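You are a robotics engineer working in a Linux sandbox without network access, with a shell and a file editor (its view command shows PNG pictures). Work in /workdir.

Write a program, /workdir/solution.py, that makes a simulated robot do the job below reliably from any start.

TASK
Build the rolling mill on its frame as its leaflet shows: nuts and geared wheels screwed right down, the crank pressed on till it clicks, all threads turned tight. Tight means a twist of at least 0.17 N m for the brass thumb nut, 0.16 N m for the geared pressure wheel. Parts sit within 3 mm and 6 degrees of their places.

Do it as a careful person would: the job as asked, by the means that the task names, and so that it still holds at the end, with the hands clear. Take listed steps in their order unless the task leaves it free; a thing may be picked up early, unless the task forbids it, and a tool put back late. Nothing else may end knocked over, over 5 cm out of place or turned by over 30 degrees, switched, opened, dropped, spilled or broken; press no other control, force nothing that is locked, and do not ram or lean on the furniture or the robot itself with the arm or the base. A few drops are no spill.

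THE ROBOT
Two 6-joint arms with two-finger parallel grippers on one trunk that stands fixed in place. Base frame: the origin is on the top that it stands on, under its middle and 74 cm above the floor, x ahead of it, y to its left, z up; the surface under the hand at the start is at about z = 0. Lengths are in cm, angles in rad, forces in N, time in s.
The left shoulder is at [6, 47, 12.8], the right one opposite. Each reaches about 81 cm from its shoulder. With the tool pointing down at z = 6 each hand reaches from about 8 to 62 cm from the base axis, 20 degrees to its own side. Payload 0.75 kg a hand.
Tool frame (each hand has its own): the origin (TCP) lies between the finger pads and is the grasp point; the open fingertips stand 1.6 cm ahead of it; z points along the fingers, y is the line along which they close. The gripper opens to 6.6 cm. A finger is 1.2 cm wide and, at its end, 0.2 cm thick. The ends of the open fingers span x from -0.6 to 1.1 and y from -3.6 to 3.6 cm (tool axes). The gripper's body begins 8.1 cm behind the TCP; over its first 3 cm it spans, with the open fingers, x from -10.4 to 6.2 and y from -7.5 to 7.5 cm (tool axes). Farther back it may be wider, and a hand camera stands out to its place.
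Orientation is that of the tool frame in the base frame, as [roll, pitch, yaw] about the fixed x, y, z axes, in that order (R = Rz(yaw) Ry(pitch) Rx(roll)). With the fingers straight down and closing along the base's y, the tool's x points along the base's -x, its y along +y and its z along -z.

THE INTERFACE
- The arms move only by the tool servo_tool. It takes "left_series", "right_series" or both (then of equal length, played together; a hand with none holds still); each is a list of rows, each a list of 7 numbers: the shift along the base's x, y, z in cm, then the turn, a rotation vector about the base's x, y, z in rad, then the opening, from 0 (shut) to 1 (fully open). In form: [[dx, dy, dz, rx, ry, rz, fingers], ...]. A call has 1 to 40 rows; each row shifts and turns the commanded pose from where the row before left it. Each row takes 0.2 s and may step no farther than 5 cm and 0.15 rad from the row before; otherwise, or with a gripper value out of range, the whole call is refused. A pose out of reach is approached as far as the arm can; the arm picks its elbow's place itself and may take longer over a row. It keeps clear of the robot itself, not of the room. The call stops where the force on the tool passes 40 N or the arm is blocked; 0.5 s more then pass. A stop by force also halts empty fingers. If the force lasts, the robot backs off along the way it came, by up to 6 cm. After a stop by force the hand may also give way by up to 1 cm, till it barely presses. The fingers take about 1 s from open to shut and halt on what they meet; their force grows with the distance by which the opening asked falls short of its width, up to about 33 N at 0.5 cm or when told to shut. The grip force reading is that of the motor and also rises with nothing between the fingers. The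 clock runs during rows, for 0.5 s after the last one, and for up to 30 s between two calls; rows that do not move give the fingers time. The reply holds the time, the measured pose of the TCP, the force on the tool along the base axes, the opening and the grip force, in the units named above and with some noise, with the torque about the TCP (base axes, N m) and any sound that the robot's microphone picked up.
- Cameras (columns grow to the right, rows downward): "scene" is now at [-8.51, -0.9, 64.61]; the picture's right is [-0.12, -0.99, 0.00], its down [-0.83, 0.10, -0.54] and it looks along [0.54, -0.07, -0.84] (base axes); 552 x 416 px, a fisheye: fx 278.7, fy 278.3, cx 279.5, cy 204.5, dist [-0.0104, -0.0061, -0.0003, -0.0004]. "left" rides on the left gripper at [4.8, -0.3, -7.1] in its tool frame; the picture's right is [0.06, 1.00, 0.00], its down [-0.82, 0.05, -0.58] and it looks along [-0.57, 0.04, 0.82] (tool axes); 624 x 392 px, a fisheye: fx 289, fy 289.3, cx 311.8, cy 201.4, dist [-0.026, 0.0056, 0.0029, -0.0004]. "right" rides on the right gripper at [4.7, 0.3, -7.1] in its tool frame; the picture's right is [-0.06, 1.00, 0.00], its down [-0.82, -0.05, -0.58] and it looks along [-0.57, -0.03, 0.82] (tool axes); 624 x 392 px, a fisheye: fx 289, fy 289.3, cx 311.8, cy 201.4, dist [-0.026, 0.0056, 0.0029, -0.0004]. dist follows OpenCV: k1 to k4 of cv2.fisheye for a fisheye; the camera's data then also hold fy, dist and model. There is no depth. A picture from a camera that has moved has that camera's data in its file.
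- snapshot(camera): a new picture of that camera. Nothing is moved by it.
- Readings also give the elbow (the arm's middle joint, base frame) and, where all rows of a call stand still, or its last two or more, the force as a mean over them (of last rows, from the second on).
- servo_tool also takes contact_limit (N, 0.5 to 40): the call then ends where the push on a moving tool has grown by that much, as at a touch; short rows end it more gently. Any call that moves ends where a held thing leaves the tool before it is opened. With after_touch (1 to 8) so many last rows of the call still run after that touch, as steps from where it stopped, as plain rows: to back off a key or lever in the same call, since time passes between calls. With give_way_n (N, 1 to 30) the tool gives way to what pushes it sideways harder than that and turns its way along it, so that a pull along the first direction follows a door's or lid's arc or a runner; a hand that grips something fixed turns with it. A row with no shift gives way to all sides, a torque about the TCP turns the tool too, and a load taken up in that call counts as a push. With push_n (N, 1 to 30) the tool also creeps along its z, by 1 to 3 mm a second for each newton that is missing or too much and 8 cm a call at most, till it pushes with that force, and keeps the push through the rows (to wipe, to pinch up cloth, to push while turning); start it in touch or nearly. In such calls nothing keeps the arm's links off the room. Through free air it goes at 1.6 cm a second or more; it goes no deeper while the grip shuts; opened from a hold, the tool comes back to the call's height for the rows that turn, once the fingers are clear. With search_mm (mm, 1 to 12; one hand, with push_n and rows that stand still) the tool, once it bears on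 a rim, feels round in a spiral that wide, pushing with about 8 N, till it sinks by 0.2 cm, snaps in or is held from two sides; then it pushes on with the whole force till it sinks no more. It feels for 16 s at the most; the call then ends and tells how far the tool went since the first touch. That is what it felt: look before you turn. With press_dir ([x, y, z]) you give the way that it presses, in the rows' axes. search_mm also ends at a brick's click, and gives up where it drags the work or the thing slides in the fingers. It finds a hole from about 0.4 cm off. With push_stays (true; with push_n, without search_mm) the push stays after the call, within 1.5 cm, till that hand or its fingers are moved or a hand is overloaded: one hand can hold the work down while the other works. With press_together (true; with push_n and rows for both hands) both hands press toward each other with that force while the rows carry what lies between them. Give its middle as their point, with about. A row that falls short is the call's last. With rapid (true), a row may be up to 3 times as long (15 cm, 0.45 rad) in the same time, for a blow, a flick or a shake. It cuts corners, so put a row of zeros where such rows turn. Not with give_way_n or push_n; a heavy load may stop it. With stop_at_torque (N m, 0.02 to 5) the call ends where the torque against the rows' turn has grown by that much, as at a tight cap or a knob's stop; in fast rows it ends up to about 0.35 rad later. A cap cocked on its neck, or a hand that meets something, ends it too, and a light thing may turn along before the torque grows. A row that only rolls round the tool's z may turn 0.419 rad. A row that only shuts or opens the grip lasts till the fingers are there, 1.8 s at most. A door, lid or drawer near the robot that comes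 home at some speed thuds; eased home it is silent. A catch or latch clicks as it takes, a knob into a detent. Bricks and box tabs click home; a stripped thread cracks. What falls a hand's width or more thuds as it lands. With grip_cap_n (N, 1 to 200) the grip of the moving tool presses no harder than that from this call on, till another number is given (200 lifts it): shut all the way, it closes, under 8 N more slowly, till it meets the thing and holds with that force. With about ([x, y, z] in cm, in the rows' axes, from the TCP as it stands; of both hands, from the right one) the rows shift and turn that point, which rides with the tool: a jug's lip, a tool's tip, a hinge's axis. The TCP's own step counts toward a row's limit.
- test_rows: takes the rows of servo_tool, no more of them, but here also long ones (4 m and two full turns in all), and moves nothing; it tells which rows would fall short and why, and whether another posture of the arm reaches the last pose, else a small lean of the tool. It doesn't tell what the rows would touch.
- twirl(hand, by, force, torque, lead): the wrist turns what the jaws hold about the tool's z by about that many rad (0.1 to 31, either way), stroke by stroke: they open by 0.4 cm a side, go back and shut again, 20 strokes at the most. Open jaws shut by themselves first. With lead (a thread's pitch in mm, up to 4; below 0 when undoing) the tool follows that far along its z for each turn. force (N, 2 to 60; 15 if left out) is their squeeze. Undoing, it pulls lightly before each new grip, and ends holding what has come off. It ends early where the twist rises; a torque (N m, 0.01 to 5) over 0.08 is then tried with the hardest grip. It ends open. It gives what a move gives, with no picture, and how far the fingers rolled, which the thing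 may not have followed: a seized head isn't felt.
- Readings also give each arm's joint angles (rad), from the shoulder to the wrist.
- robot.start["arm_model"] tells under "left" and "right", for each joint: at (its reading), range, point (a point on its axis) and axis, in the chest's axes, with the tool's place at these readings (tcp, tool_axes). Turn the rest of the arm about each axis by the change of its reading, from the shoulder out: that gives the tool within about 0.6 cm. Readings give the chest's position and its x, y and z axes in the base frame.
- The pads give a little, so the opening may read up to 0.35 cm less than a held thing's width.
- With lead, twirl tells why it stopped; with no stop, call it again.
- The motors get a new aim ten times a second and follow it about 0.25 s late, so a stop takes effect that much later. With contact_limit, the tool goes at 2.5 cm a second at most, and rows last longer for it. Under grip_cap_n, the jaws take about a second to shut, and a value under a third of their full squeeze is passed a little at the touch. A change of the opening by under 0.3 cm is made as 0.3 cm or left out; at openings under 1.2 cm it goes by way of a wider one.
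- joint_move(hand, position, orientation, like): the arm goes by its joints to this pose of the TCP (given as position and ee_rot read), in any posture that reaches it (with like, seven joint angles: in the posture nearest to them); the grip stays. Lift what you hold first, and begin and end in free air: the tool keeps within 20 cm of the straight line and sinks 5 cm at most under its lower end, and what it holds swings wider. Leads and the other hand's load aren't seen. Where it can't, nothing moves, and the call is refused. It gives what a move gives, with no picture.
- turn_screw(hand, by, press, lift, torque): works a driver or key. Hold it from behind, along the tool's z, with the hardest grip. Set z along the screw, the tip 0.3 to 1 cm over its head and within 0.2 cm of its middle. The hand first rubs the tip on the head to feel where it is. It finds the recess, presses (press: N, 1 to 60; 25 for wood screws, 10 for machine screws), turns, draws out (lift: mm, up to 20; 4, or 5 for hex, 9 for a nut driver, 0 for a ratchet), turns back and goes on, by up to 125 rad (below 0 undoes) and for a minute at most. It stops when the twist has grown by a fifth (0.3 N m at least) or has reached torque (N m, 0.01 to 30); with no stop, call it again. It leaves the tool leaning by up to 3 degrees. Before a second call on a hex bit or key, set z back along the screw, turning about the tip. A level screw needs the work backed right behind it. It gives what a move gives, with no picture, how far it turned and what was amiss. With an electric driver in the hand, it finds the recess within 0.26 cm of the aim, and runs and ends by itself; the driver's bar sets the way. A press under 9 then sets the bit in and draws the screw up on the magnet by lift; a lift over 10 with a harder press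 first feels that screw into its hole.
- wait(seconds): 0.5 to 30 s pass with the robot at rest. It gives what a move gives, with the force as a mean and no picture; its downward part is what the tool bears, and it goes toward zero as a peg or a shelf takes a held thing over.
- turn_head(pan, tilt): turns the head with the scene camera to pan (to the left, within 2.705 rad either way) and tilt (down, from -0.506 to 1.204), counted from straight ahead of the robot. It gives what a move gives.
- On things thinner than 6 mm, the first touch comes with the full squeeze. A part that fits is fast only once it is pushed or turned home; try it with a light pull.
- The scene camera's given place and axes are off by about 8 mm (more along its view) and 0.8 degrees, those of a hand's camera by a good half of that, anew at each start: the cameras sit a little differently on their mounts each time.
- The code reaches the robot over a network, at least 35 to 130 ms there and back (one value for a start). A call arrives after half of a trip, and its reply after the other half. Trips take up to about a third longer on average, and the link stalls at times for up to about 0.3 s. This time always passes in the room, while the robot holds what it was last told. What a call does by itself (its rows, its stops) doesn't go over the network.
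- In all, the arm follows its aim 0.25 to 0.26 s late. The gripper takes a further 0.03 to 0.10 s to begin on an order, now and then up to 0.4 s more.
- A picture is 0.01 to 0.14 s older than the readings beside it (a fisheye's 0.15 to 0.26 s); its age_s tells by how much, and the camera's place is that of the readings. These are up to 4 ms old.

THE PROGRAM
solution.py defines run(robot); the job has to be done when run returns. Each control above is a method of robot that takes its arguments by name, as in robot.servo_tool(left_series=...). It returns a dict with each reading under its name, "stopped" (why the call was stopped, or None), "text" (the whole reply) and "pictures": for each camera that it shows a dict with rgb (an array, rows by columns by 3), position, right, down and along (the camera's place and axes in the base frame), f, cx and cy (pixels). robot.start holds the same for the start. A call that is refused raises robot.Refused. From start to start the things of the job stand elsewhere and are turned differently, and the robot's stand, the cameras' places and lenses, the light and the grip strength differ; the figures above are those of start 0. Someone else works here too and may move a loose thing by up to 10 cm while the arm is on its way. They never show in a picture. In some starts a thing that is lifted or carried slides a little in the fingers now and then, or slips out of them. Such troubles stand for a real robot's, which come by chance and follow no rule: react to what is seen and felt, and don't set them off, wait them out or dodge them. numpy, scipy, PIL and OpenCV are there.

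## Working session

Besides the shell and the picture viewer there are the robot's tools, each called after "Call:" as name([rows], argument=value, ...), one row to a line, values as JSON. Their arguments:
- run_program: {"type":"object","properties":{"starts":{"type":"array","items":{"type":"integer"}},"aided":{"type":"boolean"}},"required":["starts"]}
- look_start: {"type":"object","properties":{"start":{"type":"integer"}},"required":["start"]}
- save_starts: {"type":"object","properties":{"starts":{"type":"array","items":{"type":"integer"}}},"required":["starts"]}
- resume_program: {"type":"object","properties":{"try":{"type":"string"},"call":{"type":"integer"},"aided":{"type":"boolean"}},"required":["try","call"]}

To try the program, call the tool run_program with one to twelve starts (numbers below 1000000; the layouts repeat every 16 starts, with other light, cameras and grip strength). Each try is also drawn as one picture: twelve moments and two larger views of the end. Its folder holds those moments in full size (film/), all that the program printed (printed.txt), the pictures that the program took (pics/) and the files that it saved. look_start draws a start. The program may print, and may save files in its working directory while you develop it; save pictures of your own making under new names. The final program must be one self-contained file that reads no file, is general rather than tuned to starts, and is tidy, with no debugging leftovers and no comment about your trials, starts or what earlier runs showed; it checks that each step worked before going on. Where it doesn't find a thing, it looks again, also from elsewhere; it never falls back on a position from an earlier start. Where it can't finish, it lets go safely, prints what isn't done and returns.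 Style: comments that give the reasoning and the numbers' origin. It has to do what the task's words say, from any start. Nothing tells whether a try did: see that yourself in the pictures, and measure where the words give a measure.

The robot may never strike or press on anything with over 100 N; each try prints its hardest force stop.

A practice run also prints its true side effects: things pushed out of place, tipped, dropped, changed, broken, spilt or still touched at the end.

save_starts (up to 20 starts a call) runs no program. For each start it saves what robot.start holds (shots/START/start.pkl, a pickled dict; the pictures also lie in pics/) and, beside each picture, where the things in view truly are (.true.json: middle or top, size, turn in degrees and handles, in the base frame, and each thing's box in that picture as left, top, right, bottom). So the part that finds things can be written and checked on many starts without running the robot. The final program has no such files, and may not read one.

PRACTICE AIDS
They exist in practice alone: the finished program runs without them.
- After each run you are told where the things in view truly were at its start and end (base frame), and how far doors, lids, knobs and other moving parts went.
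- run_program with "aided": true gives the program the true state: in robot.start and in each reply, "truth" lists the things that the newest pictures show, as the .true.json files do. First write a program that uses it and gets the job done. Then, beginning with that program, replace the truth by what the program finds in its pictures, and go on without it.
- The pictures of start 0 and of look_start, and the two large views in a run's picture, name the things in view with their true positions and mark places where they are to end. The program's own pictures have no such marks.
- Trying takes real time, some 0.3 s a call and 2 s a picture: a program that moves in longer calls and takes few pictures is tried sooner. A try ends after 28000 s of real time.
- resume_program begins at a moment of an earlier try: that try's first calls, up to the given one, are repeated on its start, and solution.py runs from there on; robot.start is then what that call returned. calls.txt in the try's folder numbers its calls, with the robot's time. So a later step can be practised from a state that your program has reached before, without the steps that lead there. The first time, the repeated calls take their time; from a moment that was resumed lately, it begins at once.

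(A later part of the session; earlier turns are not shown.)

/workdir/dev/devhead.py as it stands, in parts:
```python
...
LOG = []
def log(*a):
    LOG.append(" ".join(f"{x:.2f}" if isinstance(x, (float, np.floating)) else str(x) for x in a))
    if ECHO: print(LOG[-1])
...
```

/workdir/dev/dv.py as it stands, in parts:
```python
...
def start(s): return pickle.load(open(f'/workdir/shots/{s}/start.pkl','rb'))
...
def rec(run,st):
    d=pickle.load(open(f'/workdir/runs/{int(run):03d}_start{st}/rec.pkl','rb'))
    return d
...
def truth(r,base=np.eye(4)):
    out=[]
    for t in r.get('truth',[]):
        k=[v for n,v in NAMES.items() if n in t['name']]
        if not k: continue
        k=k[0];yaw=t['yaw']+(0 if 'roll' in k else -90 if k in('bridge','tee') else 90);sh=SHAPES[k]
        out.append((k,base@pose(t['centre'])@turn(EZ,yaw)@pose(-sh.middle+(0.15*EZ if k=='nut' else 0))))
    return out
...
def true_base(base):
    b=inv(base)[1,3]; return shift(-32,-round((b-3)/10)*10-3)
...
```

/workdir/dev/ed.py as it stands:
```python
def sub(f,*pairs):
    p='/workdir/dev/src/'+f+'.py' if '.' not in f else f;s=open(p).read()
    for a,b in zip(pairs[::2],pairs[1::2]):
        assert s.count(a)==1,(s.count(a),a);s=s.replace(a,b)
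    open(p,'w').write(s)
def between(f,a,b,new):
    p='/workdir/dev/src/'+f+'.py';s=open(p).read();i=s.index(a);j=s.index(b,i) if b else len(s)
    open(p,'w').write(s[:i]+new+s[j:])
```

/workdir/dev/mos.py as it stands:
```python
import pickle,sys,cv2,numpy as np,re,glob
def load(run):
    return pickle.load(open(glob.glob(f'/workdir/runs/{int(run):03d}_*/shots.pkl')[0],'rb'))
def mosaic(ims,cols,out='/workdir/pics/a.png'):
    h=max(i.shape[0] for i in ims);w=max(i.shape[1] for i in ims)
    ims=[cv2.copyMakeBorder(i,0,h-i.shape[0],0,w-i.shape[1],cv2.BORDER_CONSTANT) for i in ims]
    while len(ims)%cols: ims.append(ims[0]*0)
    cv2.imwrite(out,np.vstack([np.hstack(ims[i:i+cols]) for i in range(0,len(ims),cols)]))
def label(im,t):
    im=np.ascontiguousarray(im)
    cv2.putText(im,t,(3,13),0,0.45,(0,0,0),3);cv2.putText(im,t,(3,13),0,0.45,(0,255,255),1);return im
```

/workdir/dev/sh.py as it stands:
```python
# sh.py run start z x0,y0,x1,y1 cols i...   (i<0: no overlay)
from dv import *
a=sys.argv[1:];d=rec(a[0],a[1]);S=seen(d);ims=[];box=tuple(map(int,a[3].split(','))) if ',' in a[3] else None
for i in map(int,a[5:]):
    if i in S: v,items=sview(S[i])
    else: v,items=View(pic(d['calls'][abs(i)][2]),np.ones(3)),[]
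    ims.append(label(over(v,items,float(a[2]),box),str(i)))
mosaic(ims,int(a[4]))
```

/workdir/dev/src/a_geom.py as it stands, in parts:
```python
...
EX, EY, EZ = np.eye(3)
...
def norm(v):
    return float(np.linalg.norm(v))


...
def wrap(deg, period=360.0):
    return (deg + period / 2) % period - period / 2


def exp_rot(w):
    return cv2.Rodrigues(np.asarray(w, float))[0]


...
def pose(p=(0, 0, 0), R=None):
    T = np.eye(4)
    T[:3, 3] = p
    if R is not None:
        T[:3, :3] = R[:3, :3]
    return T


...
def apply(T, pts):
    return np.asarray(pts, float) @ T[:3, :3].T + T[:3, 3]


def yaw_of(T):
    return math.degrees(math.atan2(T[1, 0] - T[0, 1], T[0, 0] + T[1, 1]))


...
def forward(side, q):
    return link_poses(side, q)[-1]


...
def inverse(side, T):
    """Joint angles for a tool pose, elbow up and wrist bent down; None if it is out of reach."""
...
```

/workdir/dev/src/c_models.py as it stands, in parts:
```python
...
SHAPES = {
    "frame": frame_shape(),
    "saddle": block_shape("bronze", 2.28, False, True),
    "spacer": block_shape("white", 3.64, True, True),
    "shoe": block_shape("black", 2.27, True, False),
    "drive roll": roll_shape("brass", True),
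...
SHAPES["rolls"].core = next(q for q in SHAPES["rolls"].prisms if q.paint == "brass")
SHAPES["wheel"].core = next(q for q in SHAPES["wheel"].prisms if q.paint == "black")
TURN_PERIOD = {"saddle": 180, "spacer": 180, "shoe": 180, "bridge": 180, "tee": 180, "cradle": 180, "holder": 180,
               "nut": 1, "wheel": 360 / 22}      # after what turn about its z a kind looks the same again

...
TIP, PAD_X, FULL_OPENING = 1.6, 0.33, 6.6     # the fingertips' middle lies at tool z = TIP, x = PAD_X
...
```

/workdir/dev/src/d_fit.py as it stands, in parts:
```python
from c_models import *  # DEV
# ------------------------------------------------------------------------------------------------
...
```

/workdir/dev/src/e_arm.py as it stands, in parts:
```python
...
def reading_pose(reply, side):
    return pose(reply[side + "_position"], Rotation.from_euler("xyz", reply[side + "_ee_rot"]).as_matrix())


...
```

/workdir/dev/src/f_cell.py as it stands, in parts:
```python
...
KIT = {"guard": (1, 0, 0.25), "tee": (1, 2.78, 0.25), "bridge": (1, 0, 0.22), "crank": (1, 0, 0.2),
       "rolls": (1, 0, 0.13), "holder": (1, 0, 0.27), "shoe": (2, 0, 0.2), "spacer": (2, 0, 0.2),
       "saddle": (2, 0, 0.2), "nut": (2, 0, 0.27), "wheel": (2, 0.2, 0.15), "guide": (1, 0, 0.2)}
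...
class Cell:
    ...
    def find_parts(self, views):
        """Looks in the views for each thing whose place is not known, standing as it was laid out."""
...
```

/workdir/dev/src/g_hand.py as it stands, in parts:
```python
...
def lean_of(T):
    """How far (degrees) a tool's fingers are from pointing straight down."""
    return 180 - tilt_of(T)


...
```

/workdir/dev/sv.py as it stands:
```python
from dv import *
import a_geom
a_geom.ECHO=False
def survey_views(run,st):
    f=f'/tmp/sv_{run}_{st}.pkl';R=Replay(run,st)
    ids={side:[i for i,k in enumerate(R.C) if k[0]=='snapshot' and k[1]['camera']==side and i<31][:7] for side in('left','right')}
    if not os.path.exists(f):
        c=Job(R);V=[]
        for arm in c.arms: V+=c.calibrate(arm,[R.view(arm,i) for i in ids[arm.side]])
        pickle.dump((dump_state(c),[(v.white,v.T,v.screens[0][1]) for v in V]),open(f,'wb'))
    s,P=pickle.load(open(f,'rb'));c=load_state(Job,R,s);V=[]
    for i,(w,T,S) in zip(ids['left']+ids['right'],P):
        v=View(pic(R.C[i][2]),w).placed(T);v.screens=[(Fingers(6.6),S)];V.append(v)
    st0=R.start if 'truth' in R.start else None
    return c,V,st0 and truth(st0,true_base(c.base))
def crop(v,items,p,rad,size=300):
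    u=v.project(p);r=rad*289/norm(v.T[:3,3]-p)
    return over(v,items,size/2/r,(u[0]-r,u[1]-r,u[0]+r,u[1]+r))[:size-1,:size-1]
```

View /workdir/pics/a.png

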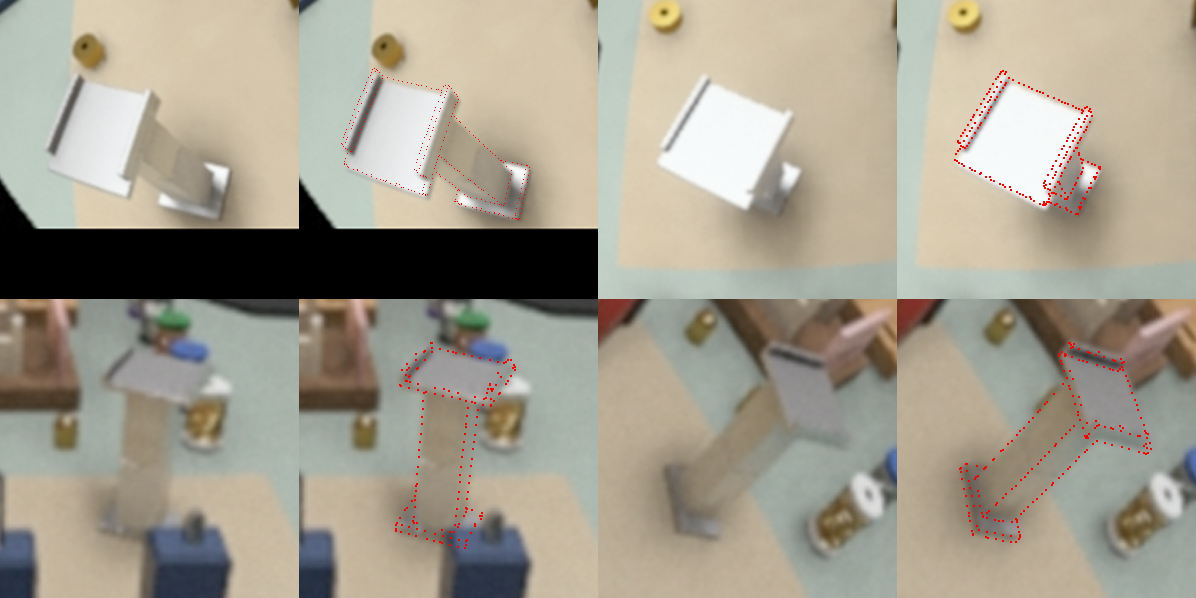

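```bash
cd /workdir/dev && python - <<'E'
from ed import *
sub('c_models','''SHAPES["wheel"].core = next(q for q in SHAPES["wheel"].prisms if q.paint == "black")
''','''SHAPES["wheel"].core = next(q for q in SHAPES["wheel"].prisms if q.paint == "black")
SHAPES["guide"].core = SHAPES["guide"].prisms[2]      # its tray, for its column mirrors the mat
''')
E
cat > t51.py <<'E'
from sv import *
import re
runs=[a.split('_') for a in sys.argv[1:]]
for run,st in runs:
    c,V,T=survey_views(run,st);LOG.clear();t=time.time();c.find_parts(V)
    if not T: T=truth({'truth':[x for f in glob.glob(f'/workdir/shots/{st}/pics/*.true.json') for x in json.load(open(f))]},true_base(c.base)) if 0 else []
    bad=[]
    for k,X in T:
        e=min([(round(norm(t.X[:3,3]-X[:3,3]),1),round(abs(wrap(yaw_of(t.X)-yaw_of(X),TURN_PERIOD.get(k,360))))) for t in c.things if t.kind==k and t.X is not None]+[(99,0)])
        if e[0]>.5 or (e[1]>4 and k!='wheel'): bad.append((k,X[:3,3],e))
    out=[]
    for l in LOG:
        if l.startswith('find'):
            k=l.split()[1];q=sorted(map(float,re.findall(r'/([\d.]+)\(',l)),reverse=True)+[0,0,0];n=KIT[k][0];out.append(f"{k[:4]} {q[n-1]*100:.0f}/{q[n]*100:.0f}")
    print(run,st,' '.join(out),bad,[t.kind for t in c.things if t.X is None])
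E
(python t51.py 26_0 26_1 26_3 15_4 15_7 15_0 > /tmp/a.txt & python t51.py 26_9 26_10 26_14 15_8 15_14 15_1 > /tmp/b.txt; wait); cat /tmp/a.txt /tmp/b.txt
```

```text
26 0 guar 57/29 tee 44/41 brid 46/6 cran 44/11 roll 23/7 hold 52/51 shoe 43/13 spac 35/9 sadd 24/14 nut 49/15 whee 27/7 guid 42/11 [] []
26 1 guar 46/29 tee 47/41 brid 46/10 cran 41/7 roll 25/4 hold 44/35 shoe 39/13 spac 39/15 sadd 38/17 nut 42/16 whee 33/9 guid 44/12 [] []
26 3 guar 58/17 tee 50/7 brid 52/15 cran 41/7 roll 28/8 hold 48/28 shoe 41/18 spac 37/13 sadd 39/38 nut 45/18 whee 32/7 guid 44/15 [] []
15 4 guar 45/26 tee 40/6 brid 51/7 cran 41/9 roll 27/6 hold 61/33 shoe 42/13 spac 37/13 sadd 39/39 nut 55/14 whee 21/8 guid 36/13 [] []
15 7 guar 39/39 tee 31/19 brid 42/3 cran 42/9 roll 20/6 hold 19/5 shoe 34/9 spac 28/8 sadd 40/15 nut 51/16 whee 27/8 guid 34/16 hold 49/36 [] []
15 0 guar 56/30 tee 43/7 brid 47/6 cran 44/13 roll 24/7 hold 55/26 shoe 42/10 spac 37/8 sadd 25/13 nut 53/14 whee 27/6 guid 41/14 [] []
26 9 guar 52/35 tee 36/18 brid 46/5 cran 44/11 roll 24/5 hold 39/35 shoe 45/15 spac 41/15 sadd 28/13 nut 45/9 whee 27/7 guid 43/25 [] []
26 10 guar 41/22 tee 41/7 brid 42/42 cran 40/7 roll 21/7 hold 38/27 shoe 11/11 spac 15/10 sadd 32/10 nut 47/16 whee 33/6 guid 34/26 shoe 11/11 spac 13/12 [] []
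26 14 guar 48/12 tee 43/10 brid 48/11 cran 46/7 roll 20/7 hold 61/27 shoe 24/10 spac 33/11 sadd 23/10 nut 48/10 whee 25/7 guid 35/17 [] []
15 8 guar 49/9 tee 43/7 brid 52/7 cran 41/11 roll 23/6 hold 58/57 shoe 45/15 spac 39/9 sadd 30/13 nut 51/15 whee 31/7 guid 39/18 [] []
15 14 guar 50/9 tee 43/11 brid 49/8 cran 44/9 roll 21/6 hold 59/24 shoe 25/11 spac 34/16 sadd 24/15 nut 47/12 whee 26/6 guid 31/17 [] []
15 1 guar 46/26 tee 45/38 brid 46/10 cran 43/8 roll 25/6 hold 45/45 shoe 38/13 spac 33/16 sadd 38/16 nut 43/17 whee 33/10 guid 47/15 [] []
```

```bash
cd /workdir/dev && ./lg 26 0 "===== crank side nut 0" "xxx" 62 | cut -c1-150
```

```text
===== crank side nut 0 709.50 437
fetch crank side nut right lean .01 [. . .9] [ -4.64 -16.11 -.02] tilt .01 relay False
locate nut .65 .95 81.00 [ .01 -.06 .03] .24
locate nut .54 .89 98.00 [-.08 -.12 .06] .88
pick error [-.04 -.15 -.09]
grip 2.18 2.27 32.40
lifted 3 [.12 .16 2.96] [.2, .8, -3.9]
held nut .57 .82 79.00 [ .03 . -.01 -.04 .09 .03]
held nut .57 .79 77.50 [-. -. .02 -.03 -.01 -.04]
steer [ .05 .08 .07 1.59 -1.12 -.02] [-4.3, -9.3, -3.3] 2.18
held nut .58 .71 78.50 [ .02 . -.02 . .13 -.05]
offer [ .03 .05 .05 1.51 -1.01 .03]
steer [-.03 -.01 -.4 .84 -.6 .15] [4.2, 6.5, 1.2] 2.18
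steer [-. -.01 -.17 .59 -.46 -.09] [4.6, 7.3, 2.5] 2.18
steer [-. -.01 .13 .59 -.46 -.09] [-2.6, -3.7, -2.4] 2.18
entered after 1
steer [-.01 -.02 .28 .43 -.36 .23] [-2.9, -5.3, -1.6] 2.18
steer [ .02 .01 -.89 -.37 .25 .04] [6.4, 10.0, .2] 2.18
TROUBLE the crank side nut has come off its thread
===== crank side nut 1 759.20 467
LOST nut 474 16
 fits .60(3,-4,17 t0 n234) .59(3,-4,17 t0 n235) .51(3,-4,17 t0 n235) .51(3,-4,17 t0 n232) .51(3,-4,17 t0 n228)
spun 795.10 [-.03 -.12 .1 ] 2.89 2.07 [-4.6, -8.7, -2.4] .06 []
spun 813.60 [.02 .04 .23] 2.89 2.07 [3.4, 5.8, .1] .08 []
spun 829.30 [.03 .04 .04] 2.89 2.07 [5.1, 7.6, .6] .05 []
spun 844.90 [.07 .18 .5 ] 2.89 2.07 [-1.1, -4.5, -1.2] .05 []
spun 859.60 [ .02 -.09 .07] 2.89 2.07 [1.1, 1.4, -.2] .04 []
spun 876.60 [-.03 -.1 .26] 2.90 2.07 [-4.9, -6.4, -3.6] .05 []
#531 servo_tool t=890.3 stopped in row 7 (right hand): the torque grew by the amount asked
spun 890.30 [-.01 .11 .18] -.89 2.13 [-3.4, -8.3, -.1] -.03 []
tight 899.30 [.01 .07 .58] -.47 2.18 [4.9, 5.1, 3.6] .23 []
tight 900.10 [.01 .08 .58] -.42 2.16 [3.5, 5.2, 1.9] .20 []
tight 900.90 [.01 .02 .58] -.37 2.16 [1.2, -.2, -.4] .11 []
tight 901.60 [.02 .05 .58] -.31 2.13 [5.2, 7.0, 5.3] .07 []
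tight 902.40 [.02 .02 .57] -.26 2.07 [-.4, -.9, .0] -.02 []
tight 903.20 [.01 .01 .56] -.21 2.04 [4.0, 5.5, 5.8] .04 []
tight 904.00 [ . -.03 .57] -.17 2.02 [-2.8, -6.3, -.4] .16 []
tight 904.80 [ .02 -. .56] -.12 2.02 [2.3, .3, .5] .25 []
tight 905.50 [.02 . .57] -.07 2.02 [5.0, 5.8, 5.8] .27 []
tight 906.30 [ .02 -.01 .56] -.02 2.02 [-1.7, -4.0, -.4] .32 []
tight 907.20 [ .03 -.01 .56] .03 2.04 [-.1, -2.3, -.2] .34 []
tight 908.00 [ .02 -.03 .56] .07 2.04 [-1.1, -4.4, .1] .44 []
sits .04 .13 92.00 .50 .47 .14
===== gear side wheel 0 914.20 556
fetch gear side wheel right lean .02 [. . 5.15] [ 23.19 -26.81 -.02] tilt .02 relay (array([-16.75, -2.49, . ]), .0)
locate wheel .56 .97 238.00 [-.06 -.02 .05] .27
locate wheel .52 .96 246.50 [-.05 .01 -.01] .08
pick error [ .07 .02 -.54]
pick error [-.1 -.08 .04]
grip 5.18 5.66 33.00
lifted 3 [-.07 .05 2.68] [.5, .4, -3.2]
held wheel .49 .92 240.50 [ .03 -.01 -.03 -.34 .24 -.14]
held wheel .46 .82 240.00 [-. -. .01 .01 .09 . ]
steer [.11 . .25 .18 .14 .14] [.3, -.4, 1.0] 5.18
steer [-.08 .16 .19 1.07 .43 .02] [.1, 3.5, 3.7] 5.18
fetch gear side wheel left lean .00 [. . 5.15] [-16.75 -2.49 . ] tilt .00 relay False
locate wheel .51 .97 234.50 [-.04 .07 .03] .15
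locate wheel .50 .95 252.00 [-.03 .02 -. ] .13
pick error [-.13 -.02 -.08]
grip 5.18 5.66 32.60
lifted 3 [-. .04 2.84] [.0, .5, -4.6]
held wheel .44 .84 242.50 [ .02 -.01 -.03 -.62 .47 .13]
```

```bash
cd /workdir/dev && cat > cl.py <<'E'
# cl.py run start i0 i1 side : raw calls
from dv import *
a=sys.argv[1:];d=rec(a[0],a[1]);s=a[4];A=[x for x in d['state']['arms'] if x['side']==s][0]
for i in range(int(a[2]),int(a[3])):
    n,kw,r=d['calls'][i]
    if n!='servo_tool': print(i,n);continue
    rows=np.array(kw.get(s+'_series',[[0]*7]));T=A['base']@forward(s,np.delete(r[s+'_joint angles'],2)+A['zeros'])
    print(i,r['time_s'],len(rows),'g%.2f'%rows[-1,6],*[f'{k[:6]}={v}' for k,v in kw.items() if 'series' not in k],apply(T,TIP*EZ),'q',r[s+'_joint angles'][3],r[s+'_joint angles'][6],'w',r[s+'_gripper_width'],r[s+'_finger_force'],r[s+'_force'],str(r['stopped'] or '')[:70],r.get('heard',''))
E
python cl.py 26 0 456 468 right;  python cl.py 26 0 475 490 right
```

```text
456 741.6 15 g0.00 [ 2.67 -3.97 17.42] q 0.546 2.885 w 2.18 33.3 [4.1, 5.5, 8.7]  
457 743.2 5 g0.00 [ 2.65 -3.93 17.31] q 0.574 2.883 w 2.18 33.5 [6.4, 10.0, 0.2]  
458 743.9 1 g0.00 [ 2.64 -3.95 17.38] q 0.627 2.883 w 2.18 33.3 [5.6, 9.2, 5.8]  
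459 745.3 1 g0.62 [ 2.74 -3.98 17.35] q 0.628 2.883 w 4.09 0.1 [0.6, 1.2, 0.8]  
460 746.9 5 g0.62 [ 2.59 -4.03 19.27] q 0.644 2.883 w 4.09 0.0 [2.4, 3.8, 0.8]  
461 750.4 15 g0.62 [ 2.83 -4.04 19.49] q 0.637 -2.89 w 4.09 0.1 [5.5, 9.4, 1.5]  
462 752.0 5 g0.62 [ 2.74 -4.2  17.91] q 0.618 -2.902 w 4.09 0.1 [-4.4, -7.1, -2.6]  
463 752.8 1 g0.62 [ 2.67 -4.31 18.02] q 0.614 -2.902 w 4.09 0.1 [-1.9, -3.7, -1.5]  
464 755.3 1 g0.00 grip_c=14 [ 3.06 -4.37 18.27] q 0.63 -2.902 w 0.0 13.3 [4.5, 7.1, 8.1]  
465 756.1 1 g0.00 [ 3.04 -4.41 18.26] q 0.63 -2.904 w 0.0 12.8 [-0.2, -0.4, -0.5]  
466 757.4 1 g0.62 [ 3.06 -4.45 18.26] q 0.63 -2.904 w 4.06 0.0 [1.6, 3.2, 2.1]  
467 759.2 6 g0.62 [ 2.97 -4.59 21.49] q 0.506 -2.909 w 4.06 0.1 [-3.3, -5.6, -2.2]  
475 776.5 1 g0.62 [-1.22 -8.63 22.13] q 1.031 0.105 w 4.2 0.1 [1.2, 4.0, 1.4]  
476 783.3 31 g0.62 [ 2.88 -4.19 19.92] q 0.613 -2.901 w 4.2 0.0 [-5.2, -8.5, -3.3]  
477 snapshot
478 785.2 5 g0.62 [ 2.53 -3.91 19.37] q 0.628 -2.902 w 4.2 0.0 [-0.4, 1.1, 2.0]  
479 786.0 1 g0.62 [ 2.53 -3.91 19.37] q 0.628 -2.902 w 4.2 0.0 [0.3, -0.1, 1.3]  
480 787.5 5 g0.62 [ 2.71 -4.12 16.76] q 0.6 -2.902 w 4.2 0.0 [0.1, -0.3, 1.4]  
481 788.4 1 g0.62 [ 2.71 -4.11 16.27] q 0.613 -2.902 w 4.2 0.1 [2.4, 3.3, 0.5]  
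482 790.4 1 g0.00 grip_c=14 [ 2.52 -4.13 16.33] q 0.611 -2.902 w 2.07 12.0 [1.3, 3.0, 1.8]  
483 795.1 15 g0.00 stop_a=0.08 [ 2.61 -4.18 16.37] q 0.604 2.887 w 2.07 12.1 [-4.6, -8.7, -2.4]  
484 795.9 1 g0.00 [ 2.63 -4.15 16.32] q 0.602 2.89 w 2.07 11.6 [2.9, 4.9, 6.3]  
485 798.0 1 g0.62 [ 2.64 -4.15 16.37] q 0.604 2.89 w 4.06 0.1 [1.9, 3.7, 1.8]  
486 799.9 6 g0.62 [ 2.68 -4.07 18.52] q 0.614 2.892 w 4.06 0.1 [6.0, 8.4, 4.0]  
487 803.5 15 g0.62 [ 2.56 -4.1  18.64] q 0.63 -2.889 w 4.06 0.1 [4.8, 7.3, 2.8]  
488 805.1 5 g0.62 [ 2.59 -4.04 16.99] q 0.592 -2.902 w 4.06 0.1 [-5.0, -8.6, -2.2]  
489 805.8 1 g0.62 [ 2.58 -4.05 16.79] q 0.599 -2.902 w 4.06 0.1 [-0.2, -0.6, -0.6]  
```

```bash
cd /workdir/dev && cat > t52.py <<'E'
from dv import *
a=sys.argv[1:];d=rec(a[0],a[1]);s=a[4];C=None
for i,(n,kw,r) in enumerate(d['calls']):
    if i>=int(a[3]):break
    if n=='start': C=reading_pose(r,s);continue
    if n!='servo_tool' or s+'_series' not in kw: continue
    for row in kw[s+'_series']:
        C=pose(C[:3,3]+row[:3],exp_rot(row[3:6])@C[:3,:3]) if 'exp_rot' in globals() else pose(C[:3,3]+row[:3],cv2.Rodrigues(np.array(row[3:6]))[0]@C[:3,:3])
    if r['stopped']: C=reading_pose(r,s);print(i,'reset')
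    if i>=int(a[2]):
        M=reading_pose(r,s);q=np.delete(r[s+'_joint angles'],2);qc=inverse(s,C)
        print(i,'cmd',C[:3,3],'meas',M[:3,3],'lean %.1f'%lean_of(M),'dq',None if qc is None else ((qc-q)*1000).round(),r[s+'_force'])
E
python t52.py 26 0 453 490 right | tail -36
```

```text
453 cmd [34.51 -0.94 19.72] meas [34.61 -0.86 18.93] lean 1.9 dq [  7.  -9. -11. -20.   9.   1.] [4.6, 7.3, 2.5]
454 cmd [34.62 -0.72 19.21] meas [34.61 -0.86 18.93] lean 1.9 dq [  7.  19. -46. -18.  25.  -9.] [-2.6, -3.7, -2.4]
455 cmd [34.62 -0.71 19.06] meas [34.61 -0.86 18.93] lean 1.8 dq [  7.  15. -34. -18.  16.  -3.] [-2.9, -5.3, -1.6]
456 cmd [34.62 -0.71 19.06] meas [34.65 -0.78 18.84] lean 2.4 dq [ -7. -34.  57.  20. -47.   9.] [4.1, 5.5, 8.7]
457 cmd [34.56 -0.79 20.88] meas [34.64 -0.79 18.85] lean 2.7 dq [ -7. -63.  46.  19. -46.  -5.] [6.4, 10.0, 0.2]
458 cmd [34.56 -0.79 19.73] meas [34.64 -0.81 18.85] lean 3.6 dq [ -8. -39.  41.  20. -38.  -6.] [5.6, 9.2, 5.8]
459 cmd [34.56 -0.79 19.73] meas [34.63 -0.81 18.85] lean 3.6 dq [ -6. -39.  40.  20. -36.  -6.] [0.6, 1.2, 0.8]
460 cmd [34.48 -1.01 22.37] meas [34.52 -0.95 20.73] lean 6.0 dq [ -8. -58.  52.  19. -52.  -8.] [2.4, 3.8, 0.8]
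461 cmd [34.48 -1.01 22.37] meas [34.71 -0.95 20.94] lean 6.5 dq [ -2. -67.  75.  14. -65. -14.] [5.5, 9.4, 1.5]
462 cmd [34.81 -0.94 19.71] meas [34.72 -1.04 19.4 ] lean 3.8 dq [ -6. -41.  65.  11. -62.  -7.] [-4.4, -7.1, -2.6]
463 cmd [34.58 -1.   20.16] meas [34.65 -1.13 19.48] lean 3.5 dq [ -2. -54.  77.  10. -73.  -4.] [-1.9, -3.7, -1.5]
464 cmd [34.58 -1.   20.16] meas [34.93 -1.21 19.68] lean 4.5 dq [  2. -41.  61.  17. -52.  -4.] [4.5, 7.1, 8.1]
465 cmd [34.79 -1.17 20.44] meas [34.93 -1.22 19.69] lean 4.5 dq [ -1. -53.  73.  11. -64.  -2.] [-0.2, -0.4, -0.5]
466 cmd [34.79 -1.17 20.44] meas [34.92 -1.26 19.7 ] lean 4.4 dq [ -1. -53.  73.  13. -65.  -2.] [1.6, 3.2, 2.1]
467 cmd [34.78 -1.23 23.38] meas [34.79 -1.41 22.99] lean 6.4 dq [ -0. -56.  92.   9. -81.  -3.] [-3.3, -5.6, -2.2]
468 cmd [ 36.55 -10.01  22.87] meas [36.71 -9.95 21.93] lean 14.1 dq [  9. -36.  23. -19. -33.  12.] [4.7, 5.5, 1.5]
470 cmd [38.29 -9.27 22.49] meas [38.15 -9.46 22.16] lean 14.3 dq [  6. -15.  14. -13. -31.  -3.] [-3.4, -1.9, -1.9]
472 cmd [30.44 -5.47 24.76] meas [30.68 -5.54 23.56] lean 6.1 dq [ 12. -18. -11. -18.   2.   6.] [2.5, 2.0, -0.3]
474 cmd [30.64 -5.56 24.07] meas [30.66 -5.59 23.64] lean 6.2 dq [  7.  -7.  -3. -15.  -2.   2.] [0.8, 0.5, 1.6]
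475 cmd [30.64 -5.56 24.07] meas [30.69 -5.52 23.65] lean 6.4 dq [  7.  -7.  -4. -17.   2.   2.] [1.2, 4.0, 1.4]
476 cmd [34.8  -0.96 21.68] meas [34.72 -1.   21.35] lean 6.4 dq [ -6. -51.  85.  17. -79. -10.] [-5.2, -8.5, -3.3]
478 cmd [34.21 -0.59 20.76] meas [34.44 -0.82 20.83] lean 6.0 dq [  0. -35.  66.  13. -58.  -4.] [-0.4, 1.1, 2.0]
479 cmd [34.21 -0.59 20.76] meas [34.43 -0.82 20.81] lean 5.9 dq [  0. -35.  66.  13. -58.  -2.] [0.3, -0.1, 1.3]
480 cmd [34.75 -0.8  18.16] meas [34.65 -0.89 18.22] lean 2.2 dq [ -5. -37.  70.  13. -64.   2.] [0.1, -0.3, 1.4]
481 cmd [34.53 -0.73 18.81] meas [34.66 -0.86 17.79] lean 1.9 dq [ -2. -52.  59.  14. -57.  -3.] [2.4, 3.3, 0.5]
482 cmd [34.53 -0.73 18.81] meas [34.51 -0.92 17.83] lean 1.6 dq [ -4. -52.  61.  12. -64.  -3.] [1.3, 3.0, 1.8]
483 cmd [34.53 -0.73 18.81] meas [34.59 -0.94 17.82] lean 1.8 dq [ -5. -44.  49.  21. -52.   7.] [-4.6, -8.7, -2.4]
484 cmd [34.48 -0.77 18.41] meas [34.6  -0.93 17.82] lean 1.8 dq [ -3. -40.  52.  17. -49.  -7.] [2.9, 4.9, 6.3]
485 cmd [34.48 -0.77 18.41] meas [34.59 -0.93 17.81] lean 1.8 dq [ -3. -38.  50.  17. -47.  -7.] [1.9, 3.7, 1.8]
486 cmd [34.29 -0.93 21.42] meas [34.61 -0.92 19.99] lean 4.6 dq [ -4. -60.  61.  23. -52.  -6.] [6.0, 8.4, 4.0]
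487 cmd [34.29 -0.93 21.42] meas [34.44 -0.92 20.12] lean 4.8 dq [ -2. -61.  68.  12. -63. -16.] [4.8, 7.3, 2.8]
488 cmd [34.72 -0.73 18.73] meas [34.56 -0.82 18.49] lean 2.4 dq [ -7. -51.  86.  14. -80.  -6.] [-5.0, -8.6, -2.2]
489 cmd [34.38 -0.7  19.15] meas [34.56 -0.84 18.3 ] lean 2.3 dq [ -2. -64.  86.  15. -77.  -3.] [-0.2, -0.6, -0.6]
```

```bash
cd /workdir/dev && ./lg 26 0 "===== tee handle 0" "xxx" 34 | cut -c1-120; echo ...; ./lg 26 0 "===== tee handle 1" "xxx" 40 | cut -c1-120
```

```text
===== tee handle 0 1227.10 727
fetch tee handle right lean 33.76 [. . 6.1] [ 15.39 -16.75 2.83] tilt .01 relay False
locate tee .54 .92 135.00 [ .07 -.04 -.08] .07
locate tee .59 .92 152.50 [-.09 .03 -.01] .07
pick error [-.18 -.01 .02]
grip 1.29 1.38 33.10
lifted 5 [-.04 -.04 4.94] [.1, .7, -3.9]
held tee .54 .75 151.00 [ .05 .01 -.12 .39 -2.81 -.15]
held tee .50 .84 149.00 [ .01 . -.01 .11 -.06 .25]
steer [ .03 .16 -.48 .63 .52 .03] [-2.3, -9.2, -3.8] 1.29
held tee .49 .86 148.50 [ . -. -. .16 -.05 .15]
offer [ .04 .14 -.47 .41 .47 . ]
steer [ .03 .05 -.24 .22 .47 .13] [-.8, -.1, -1.8] 1.29
steer [-.06 -.08 .34 -.37 .74 -.11] [.8, 4.4, 3.9] 1.29
steer [-.01 -.03 .15 -.41 .64 .05] [-1.4, -9.0, -4.8] 1.29
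held tee .50 .79 149.50 [-. -. . .11 -.04 . ]
steer [-.06 -.08 .35 -.31 .58 -.26] [1.1, 6.9, 6.1] 1.29
steer [-.02 -.09 -.15 -.35 .58 .19] [-1.0, -3.4, -3.9] 1.29
held tee .49 .85 149.50 [ . -. -.01 .04 -.27 .04]
steer [.16 .16 .25 .05 .1 .37] [-1.9, -5.3, -4.4] 1.29
steer [-.14 -.05 .38 -.45 .76 .07] [1.2, 3.0, .8] 1.29
steer [-.19 -.01 .37 -.12 1.03 -.29] [1.9, 5.1, 6.4] 1.29
steer [-.22 -.02 .66 -.41 1.22 -.09] [.7, 6.5, 9.3] 1.29
steer [-.07 -.06 -.31 .03 .7 -.01] [-2.6, -9.4, -4.3] 1.29
held tee .47 .87 145.50 [ . -. -. .06 -.74 -. ]
steer [-.05 -.11 .02 -.05 -.02 .19] [.8, 5.9, .9] 1.29
steer [-.02 .03 -.16 .44 -.12 .18] [2.2, 9.5, 6.1] 1.29
steer [ .07 .21 .36 -.01 -.16 -.12] [3.0, 9.7, 5.9] 1.29
steer [ .14 .35 -.13 .54 -.42 -.38] [-2.1, -9.0, -4.2] 1.29
held tee .50 .86 148.50 [ . . -.01 .11 -.12 .02]
steer [ .06 -.03 .51 -.62 -.38 .24] [-.5, -1.2, -1.4] 1.29
steer [-.14 -.09 -.16 -.05 .26 -.01] [.5, 6.6, 7.4] 1.29
steer [-.02 -.03 .36 -.48 .09 -.26] [1.9, 10.4, 3.4] 1.29
steer [ .06 -.03 .01 -.14 -.33 -.47] [-2.2, -9.7, -5.0] 1.29
...
===== tee handle 1 1352.50 831
steer [-.09 .06 .23 -.76 .48 .17] [-.9, -1.0, -1.7] 1.26
held tee .48 .88 151.00 [-.03 . . -.03 -.58 .06]
steer [ .05 .04 -.16 .43 -.12 .01] [1.2, -5.0, -.4] 1.26
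steer [ .04 .02 .37 -.1 .27 .13] [-.5, 8.6, 6.0] 1.26
fetch tee handle left lean 11.25 [. . 6.1] [-16.75 -2.49 . ] tilt .00 relay False
locate tee .66 .77 142.50 [ .05 -.16 .01] .07
locate tee .68 .91 157.50 [-.04 -.02 .05] .10
pick error [-.08 . -.07]
grip 1.29 1.38 33.20
lifted 5 [.03 .04 4.96] [-.2, -.1, -4.7]
held tee .62 .81 152.50 [ .04 -. -.05 .7 .48 .28]
 held alternatives .48 .50 .50 .50
held tee .48 .74 150.50 [-.06 . .1 .03 -2.56 .1 ]
steer [ .02 .2 -.13 .24 .12 -.07] [5.6, -9.4, 3.6] 1.29
held tee .50 .73 152.50 [-.02 . .03 -.23 -.52 -.06]
offer [-.03 .17 -.17 . .64 -.07]
steer [ .04 -.04 .11 -.27 .04 -.09] [-.8, .9, -1.7] 1.29
steer [ .08 -.05 .18 -.14 .01 -.29] [4.7, -8.8, 3.6] 1.29
steer [ .1 -.11 .47 -.36 -.08 -.07] [2.0, -3.3, 4.1] 1.29
steer [ .09 -.05 .13 -.09 -.05 -.24] [-3.6, 9.3, -6.1] 1.29
held tee .52 .72 152.50 [-. -. . .01 -.1 .01]
steer [-.03 -.03 -.23 .36 .5 -.33] [2.7, -5.3, 2.0] 1.29
steer [ . -.03 .15 -.35 .03 . ] [3.6, -8.7, 5.8] 1.29
steer [ .01 -.03 .45 -.55 -.12 .3 ] [1.1, -2.1, 4.5] 1.29
steer [ .03 -.08 -.29 .06 .17 .2 ] [-3.6, 6.4, -4.2] 1.29
held tee .52 .72 151.50 [-. -. . -.17 -.09 -.03]
steer [-.04 .12 -.09 .31 .43 .01] [-2.5, 5.2, -5.0] 1.29
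steer [-.08 .01 .08 .07 .55 -.06] [-.3, 1.3, -1.7] 1.29
steer [ .04 -.09 .14 -.41 .15 -.2 ] [5.2, -9.1, 4.5] 1.29
steer [ .09 -.09 .45 -.55 -.03 .13] [3.2, -3.9, 7.4] 1.29
steer [ .09 -.08 -.1 -.29 .05 -.04] [-4.0, 8.1, -6.2] 1.29
held tee .52 .72 150.50 [-. -. .01 -.04 -.23 .01]
steer [-.11 .17 .41 .02 .42 .09] [-3.2, 8.1, -6.1] 1.29
steer [ .05 -.13 .42 -.44 .13 -.13] [-1.0, 1.8, -1.1] 1.29
steer [ .11 -.18 .14 -.42 .04 -.12] [4.2, -7.7, 7.3] 1.29
steer [ .09 -.09 .44 -.43 .01 .12] [1.1, -1.6, 6.7] 1.29
steer [ .03 -.09 -.5 .23 .41 -.04] [-3.6, 8.6, -6.2] 1.29
held tee .52 .71 148.50 [ .01 -. -.02 -.11 -.19 -.04]
steer [ .07 -.01 .18 -.03 .3 -.19] [-1.2, .6, -1.5] 1.29
```

```bash
cd /workdir/dev && cat > st.py <<'E'
# st.py run [starts]: per-step digest
import sys,glob,re
for f in sorted(glob.glob(f'/workdir/runs/{int(sys.argv[1]):03d}_start*/log.txt'),key=lambda f:int(re.findall(r'start(\d+)',f)[0])):
    s=re.findall(r'start(\d+)',f)[0]
    if sys.argv[2:] and s not in sys.argv[2:]: continue
    out=[]
    for l in open(f):
        w=l.split()
        if l.startswith('====='): out.append('|'+(w[-4][:4] if w[-3]=='0' else '*'))
        elif l.startswith('fetch') and 'relay False' not in l: out.append('R')
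        elif l.startswith('entered') and w[-1]!='1': out.append('e'+w[-1])
        elif l.startswith('sits'): out.append(f's{float(w[1])*100:.0f}/{max(map(float,w[4:]))*100:.0f}')
        elif l.startswith('LOST'): out.append('L')
        elif 'passed 40' in l or 'over 40' in l or 'blocked' in l: out.append('F!')
        elif 'heard' in l: out.append(re.findall(r'heard: (\w+)',l)[0])
    print(s,' '.join(out))
E
python st.py 26; grep -h "stopped in" ../runs/026*/log.txt | sed 's/.*hand): //; s/;.*//' | sort | uniq -c; python sh.py 26 0 2.2 190,80,440,300 2 741 746 855 860 2>&1 | tail -1; grep -n "snap" ../runs/026_start0/log.txt | awk -F'[# ]' '$2>727{printf $2" "}'
```

```text
0 |surv |sadd e2 s4/45 |sadd e2 s8/38 |roll e2 e2 s10/27 |spac s14/46 |spac e3 s11/50 |roll s5/27 |shoe s4/31 |shoe s5/41 |guar s5/64 |guid s11/58 |brid s4/50 |nut s4/52 |nut |* L s4/50 |whee R s5/42 |whee e2 s5/52 |hand |* e6 s4/50 |cran s51/37 snap
1 |surv |sadd s5/45 |sadd s7/36 |roll e2 s27/30 |spac s10/60 |spac R e2 s16/51 |roll s2/35 |shoe s4/39 |shoe s5/49 |guar e2 s7/66 |guid s7/70 |brid s10/43 |nut s1/49 |nut s4/51 |whee R s20/16 |whee s5/51 |hand e3 s7/51 |cran e4 s25/30 snap
3 |surv |sadd s4/23 |sadd R |* L s5/48 |roll e2 s25/28 |spac s8/51 |spac R s13/53 |roll s16/33 |shoe |* L e2 s12/45 |shoe e4 s137/32 s135/33 s140/37 |* s6/35 |guar s9/70 |guid e2 s11/63 |brid s11/49 |nut s6/48 |nut s4/49 |whee s7/45 |whee s5/51 |hand s13/47 |cran s25/35 snap
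9 |surv |sadd s4/49 |sadd s5/34 |roll s10/27 |spac s22/57 |spac s16/49 |roll s16/29 |shoe s2/41 |shoe e4 s2/52 |guar s5/68 |guid s14/59 |brid R s11/46 |nut s3/55 |nut |* |* |* |* |* |* |*
10 |surv |sadd s5/36 |sadd |* |* |* |* |* |* |*
14 |surv |sadd s5/37 |sadd s7/41 |roll s8/27 |spac s13/51 |spac s14/53 |roll s6/27 |shoe s4/34 |shoe s6/43 |guar s4/64 |guid R |* L L |* L L R |* L L L
     10 the force on the tool changed by as much as was asked
      1 the force on the tool passed its limit at 40 N (the readings are from after the stop)
      1 the held thing left the tool
     13 the torque grew by the amount asked
IndexError: list index out of range
729 731 736 738 740 744 747 753 758 763 769 774 779 785 790 795 801 806 811 817 822 826 831 834 842 844 849 851 853 858 863 869 875 881 892 895 897 902 904 906 917 919 921 928 
```

```bash
cd /workdir/dev && python sh.py 26 0 2 200,60,420,320 3 740 769 822 853 869 881 2>&1 | tail -1
```

```text
(no output)
```

View /workdir/pics/a.png

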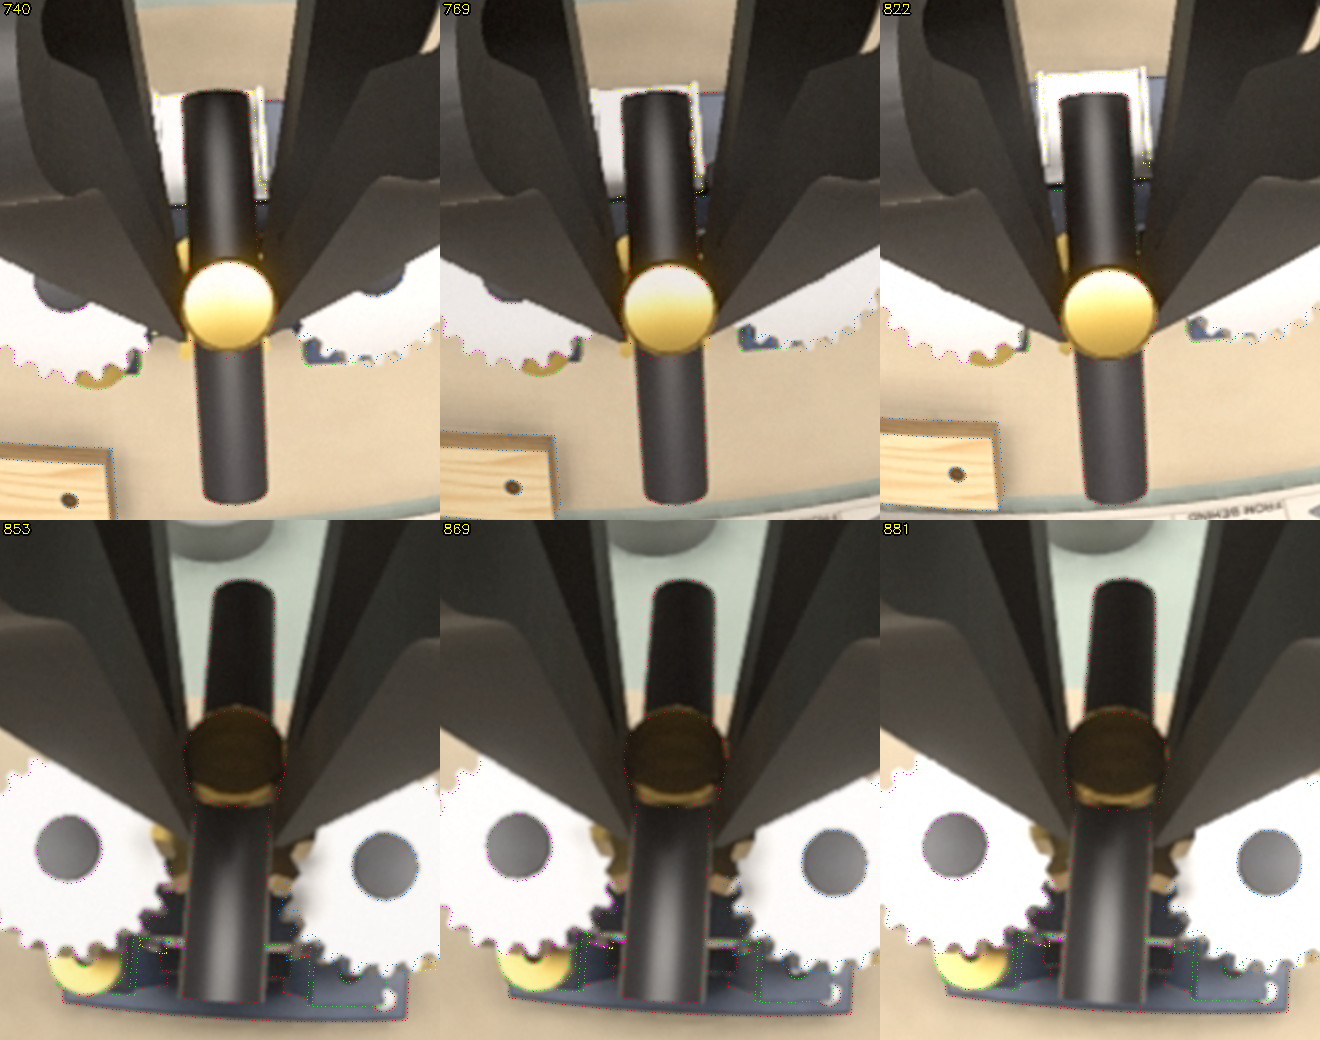

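```bash
cd /workdir/dev && ./lg 26 3 "===== crank side saddle 0" "^held" 16 | cut -c1-150; echo ...; ./lg 26 3 "===== gear side shoe 0" "^held" 8 | cut -c1-150; echo ...; ./lg 26 3 "===== crank side shoe 0" "xxx" 56 | cut -c1-150; grep -B6 -A3 "passed its limit" ../runs/026_start3/log.txt | cut -c1-130
```

```text
===== crank side saddle 0 119.80 59
fetch crank side saddle left lean .00 [. . 1.15] [-5.71 20.83 -.01] tilt .00 relay (array([-12.87, 4.25, . ]), .0)
locate saddle .54 .83 169.50 [ .02 .07 -.04] .14
locate saddle .51 .82 204.00 [-.01 -.04 .03] .34
pick error [ .07 .05 -.1 ]
grip 2.32 2.31 32.10
lifted 3 [ . -.02 2.91] [.1, -.1, -3.7]
steer [-.04 .03 .09 .1 -.38 -.03] [.6, -.5, .3] 2.32
steer [-.12 -. .18 -.04 .06 -.08] [-2.1, 6.7, 3.4] 2.32
fetch crank side saddle right lean .00 [. . 1.15] [-12.87 4.25 . ] tilt .00 relay False
locate saddle .49 .79 156.50 [ .02 .11 -.08] .16
locate saddle .46 .79 200.50 [-. -.02 .08] .14
pick error [-.08 -.1 -.07]
grip 2.32 2.31 32.30
#85 servo_tool t=170.3 stopped in row 5 (right hand): the held thing left the tool
TROUBLE the saddle slipped out of the fingers
...
===== gear side shoe 0 487.40 275
fetch gear side shoe left lean 22.50 [. . 1.65] [-22.79 29.62 -.07] tilt .02 relay False
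locate shoe .44 .28 127.00 [-.05 -.02 .16] .76
TROUBLE the shoe is not where it was
===== gear side shoe 1 496.80 278
LOST shoe 285 16
 fits .38(-23,30,-0 t0 n281) .34(-23,30,-0 t1 n281) .27(-23,30,2 t180 n320) .24(-23,30,2 t180 n318) .22(-23,29,1 t90 n276)
fetch gear side shoe left lean 22.50 [. . 1.65] [ 4.42 21.87 -.06] tilt .01 relay False
...
===== crank side shoe 0 553.00 313
fetch crank side shoe left lean 56.22 [. . 1.65] [-22.85 29.61 -.05] tilt .06 relay False
locate shoe .65 .85 131.50 [-. .06 .08] .24
locate shoe .60 .81 147.00 [-. -. .] .09
pick error [-.03 -.02 -.01]
grip 2.27 2.31 32.20
lifted 3 [.02 .05 3. ] [.1, 1.1, -5.7]
held shoe .41 .96 147.00 [-.01 .01 -.07 -.44 -.58 -.23]
held shoe .49 .97 119.50 [ . . -.01 .01 .01 -.11]
steer [ .05 -.09 -.44 .97 .76 -2.74] [-.5, 10.7, -1.8] 2.27
 held alternatives .38 .39 .38 .39
held shoe .38 .93 141.50 [-. -. -.02 .1 -.64 .12]
offer [ .05 -.09 -.43 .95 1.41 -2.88]
steer [-.07 .14 .08 2.32 1.96 -2.62] [1.1, -9.2, .6] 2.27
steer [ .02 -.13 -.03 1.56 1.69 -2.21] [-1.3, 6.3, -2.3] 2.27
steer [ .01 -.02 .32 1.66 1.71 -1.99] [-2.2, 12.5, -.4] 2.27
steer [-.06 .09 -.32 1.24 1.85 -2.45] [.1, -11.0, .7] 2.27
held shoe .43 .96 119.50 [ .04 .01 .09 -.18 2.61 -.16]
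steer [-.07 -.23 .03 .54 .66 -1.46] [-1.0, 11.5, -2.8] 2.27
steer [ .09 .21 .3 2.18 .07 -1.76] [-1.1, 9.6, -3.1] 2.27
steer [-.01 -. .19 1.43 .61 -1.22] [-2.4, 7.6, -2.0] 2.27
steer [ .02 .01 .46 1.3 1.33 -1.26] [.5, -8.0, 5.5] 2.27
steer [ .04 .09 .23 1.51 1.31 -1.61] [.8, -7.3, .5] 2.27
held shoe .42 .92 122.00 [-. .01 -.02 -.11 -.5 -.33]
steer [ .19 .16 -.24 2.05 .66 -1.74] [1.7, -12.7, .5] 2.27
steer [-.05 -.14 .18 1.33 1.53 -1.3 ] [-.7, 7.1, -2.2] 2.27
steer [ .1 .03 .25 1.77 .98 -1.46] [-1.1, .6, 2.0] 2.27
steer [ .04 .03 .49 1.22 1.69 -1.43] [-3.8, 13.3, 1.3] 2.27
steer [ .03 .06 -.17 1.35 1.71 -1.54] [-1.2, 6.6, -3.9] 2.27
held shoe .37 .93 132.50 [-.01 -. -.01 -.21 -.07 .2 ]
steer [ .06 -.07 .16 .99 1.46 -1.08] [-.1, 10.6, -3.1] 2.27
steer [ .03 -.05 -.06 .76 1.72 -1.19] [.3, -5.7, 1.9] 2.27
entered after 4
steer [ .03 -.16 -.02 .79 .72 -1.34] [-3.4, 10.0, -1.7] 2.27
steer [ .03 -.14 .69 1.08 .98 -.62] [-4.1, 7.2, 3.9] 2.27
steer [ .01 -.31 -.53 .62 .94 -.81] [-1.4, .3, -1.6] 2.27
steer [ .03 -.3 .67 .62 1.6 -.77] [-3.0, 2.0, 3.8] 2.27
#350 servo_tool t=609.5 stopped in row 2 (left hand): the force on the tool changed by as much as was asked
steer [ .03 -.48 -.54 .93 1.75 -1.16] [-.1, -10.7, 4.0] 2.27
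#351 servo_tool t=611.3 stopped in row 5 (left hand): the force on the tool changed by as much as was asked
steer [ .02 -.46 .69 1.25 1.77 -.91] [-1.2, .8, .4] 2.27
sits 1.37 .45 129.50 .15 .15 .17 .32 .06 .09 .07
sits 1.35 .27 250.00 .14 .13 .33 .32 .08 .09 .08
sits 1.40 3.40 375.00 .15 .15 .37 .37 .10 .08 .07
TROUBLE the crank side shoe is not seen in its place
===== crank side shoe 1 625.90 361
fetch crank side shoe right lean 3.38 [. . 1.65] [ . -4.11 13.49] tilt 3.38 relay False
locate shoe .45 .80 108.00 [ .01 -.03 . ] .45
locate shoe .51 .84 137.00 [-.01 -. -. ] .23
pick error [-.04 .06 .02]
grip 2.27 2.31 32.30
lifted 3 [-.05 .01 2.73] [1.2, .0, -3.7]
held shoe .44 .96 181.50 [ .02 . -.01 -1.35 .87 -.07]
held shoe .42 .97 181.50 [-. -. -.01 .24 -.11 .02]
steer [ .05 .07 -.13 .17 -.06 .04] [1.1, 3.2, .6] 2.27
held shoe .39 .85 182.00 [ .04 . -.03 -.24 .91 .01]
grip 3.43 3.48 31.60
lifted 3 [0.13 0.03 2.63] [-1.0, -1.1, -5.2]
#229 snap right t=416.4
  held alternatives 0.30 0.19 0.19 0.21
held top roll 0.30 0.64 581.00 [-0.01 -0.   -0.02  0.04 -0.17  0.07]
go right 0.25 3 30 [-0.    0.4  20.71]
#230 servo_tool t=419.4 stopped in row 6 (right hand): the force on the tool passed its limit at 40 N (the readings are from after
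go right 0.25 3 28 [-0.    0.4  20.71]
#233 snap right t=429.7
  held alternatives 0.27 0.26 0.26 0.27
```

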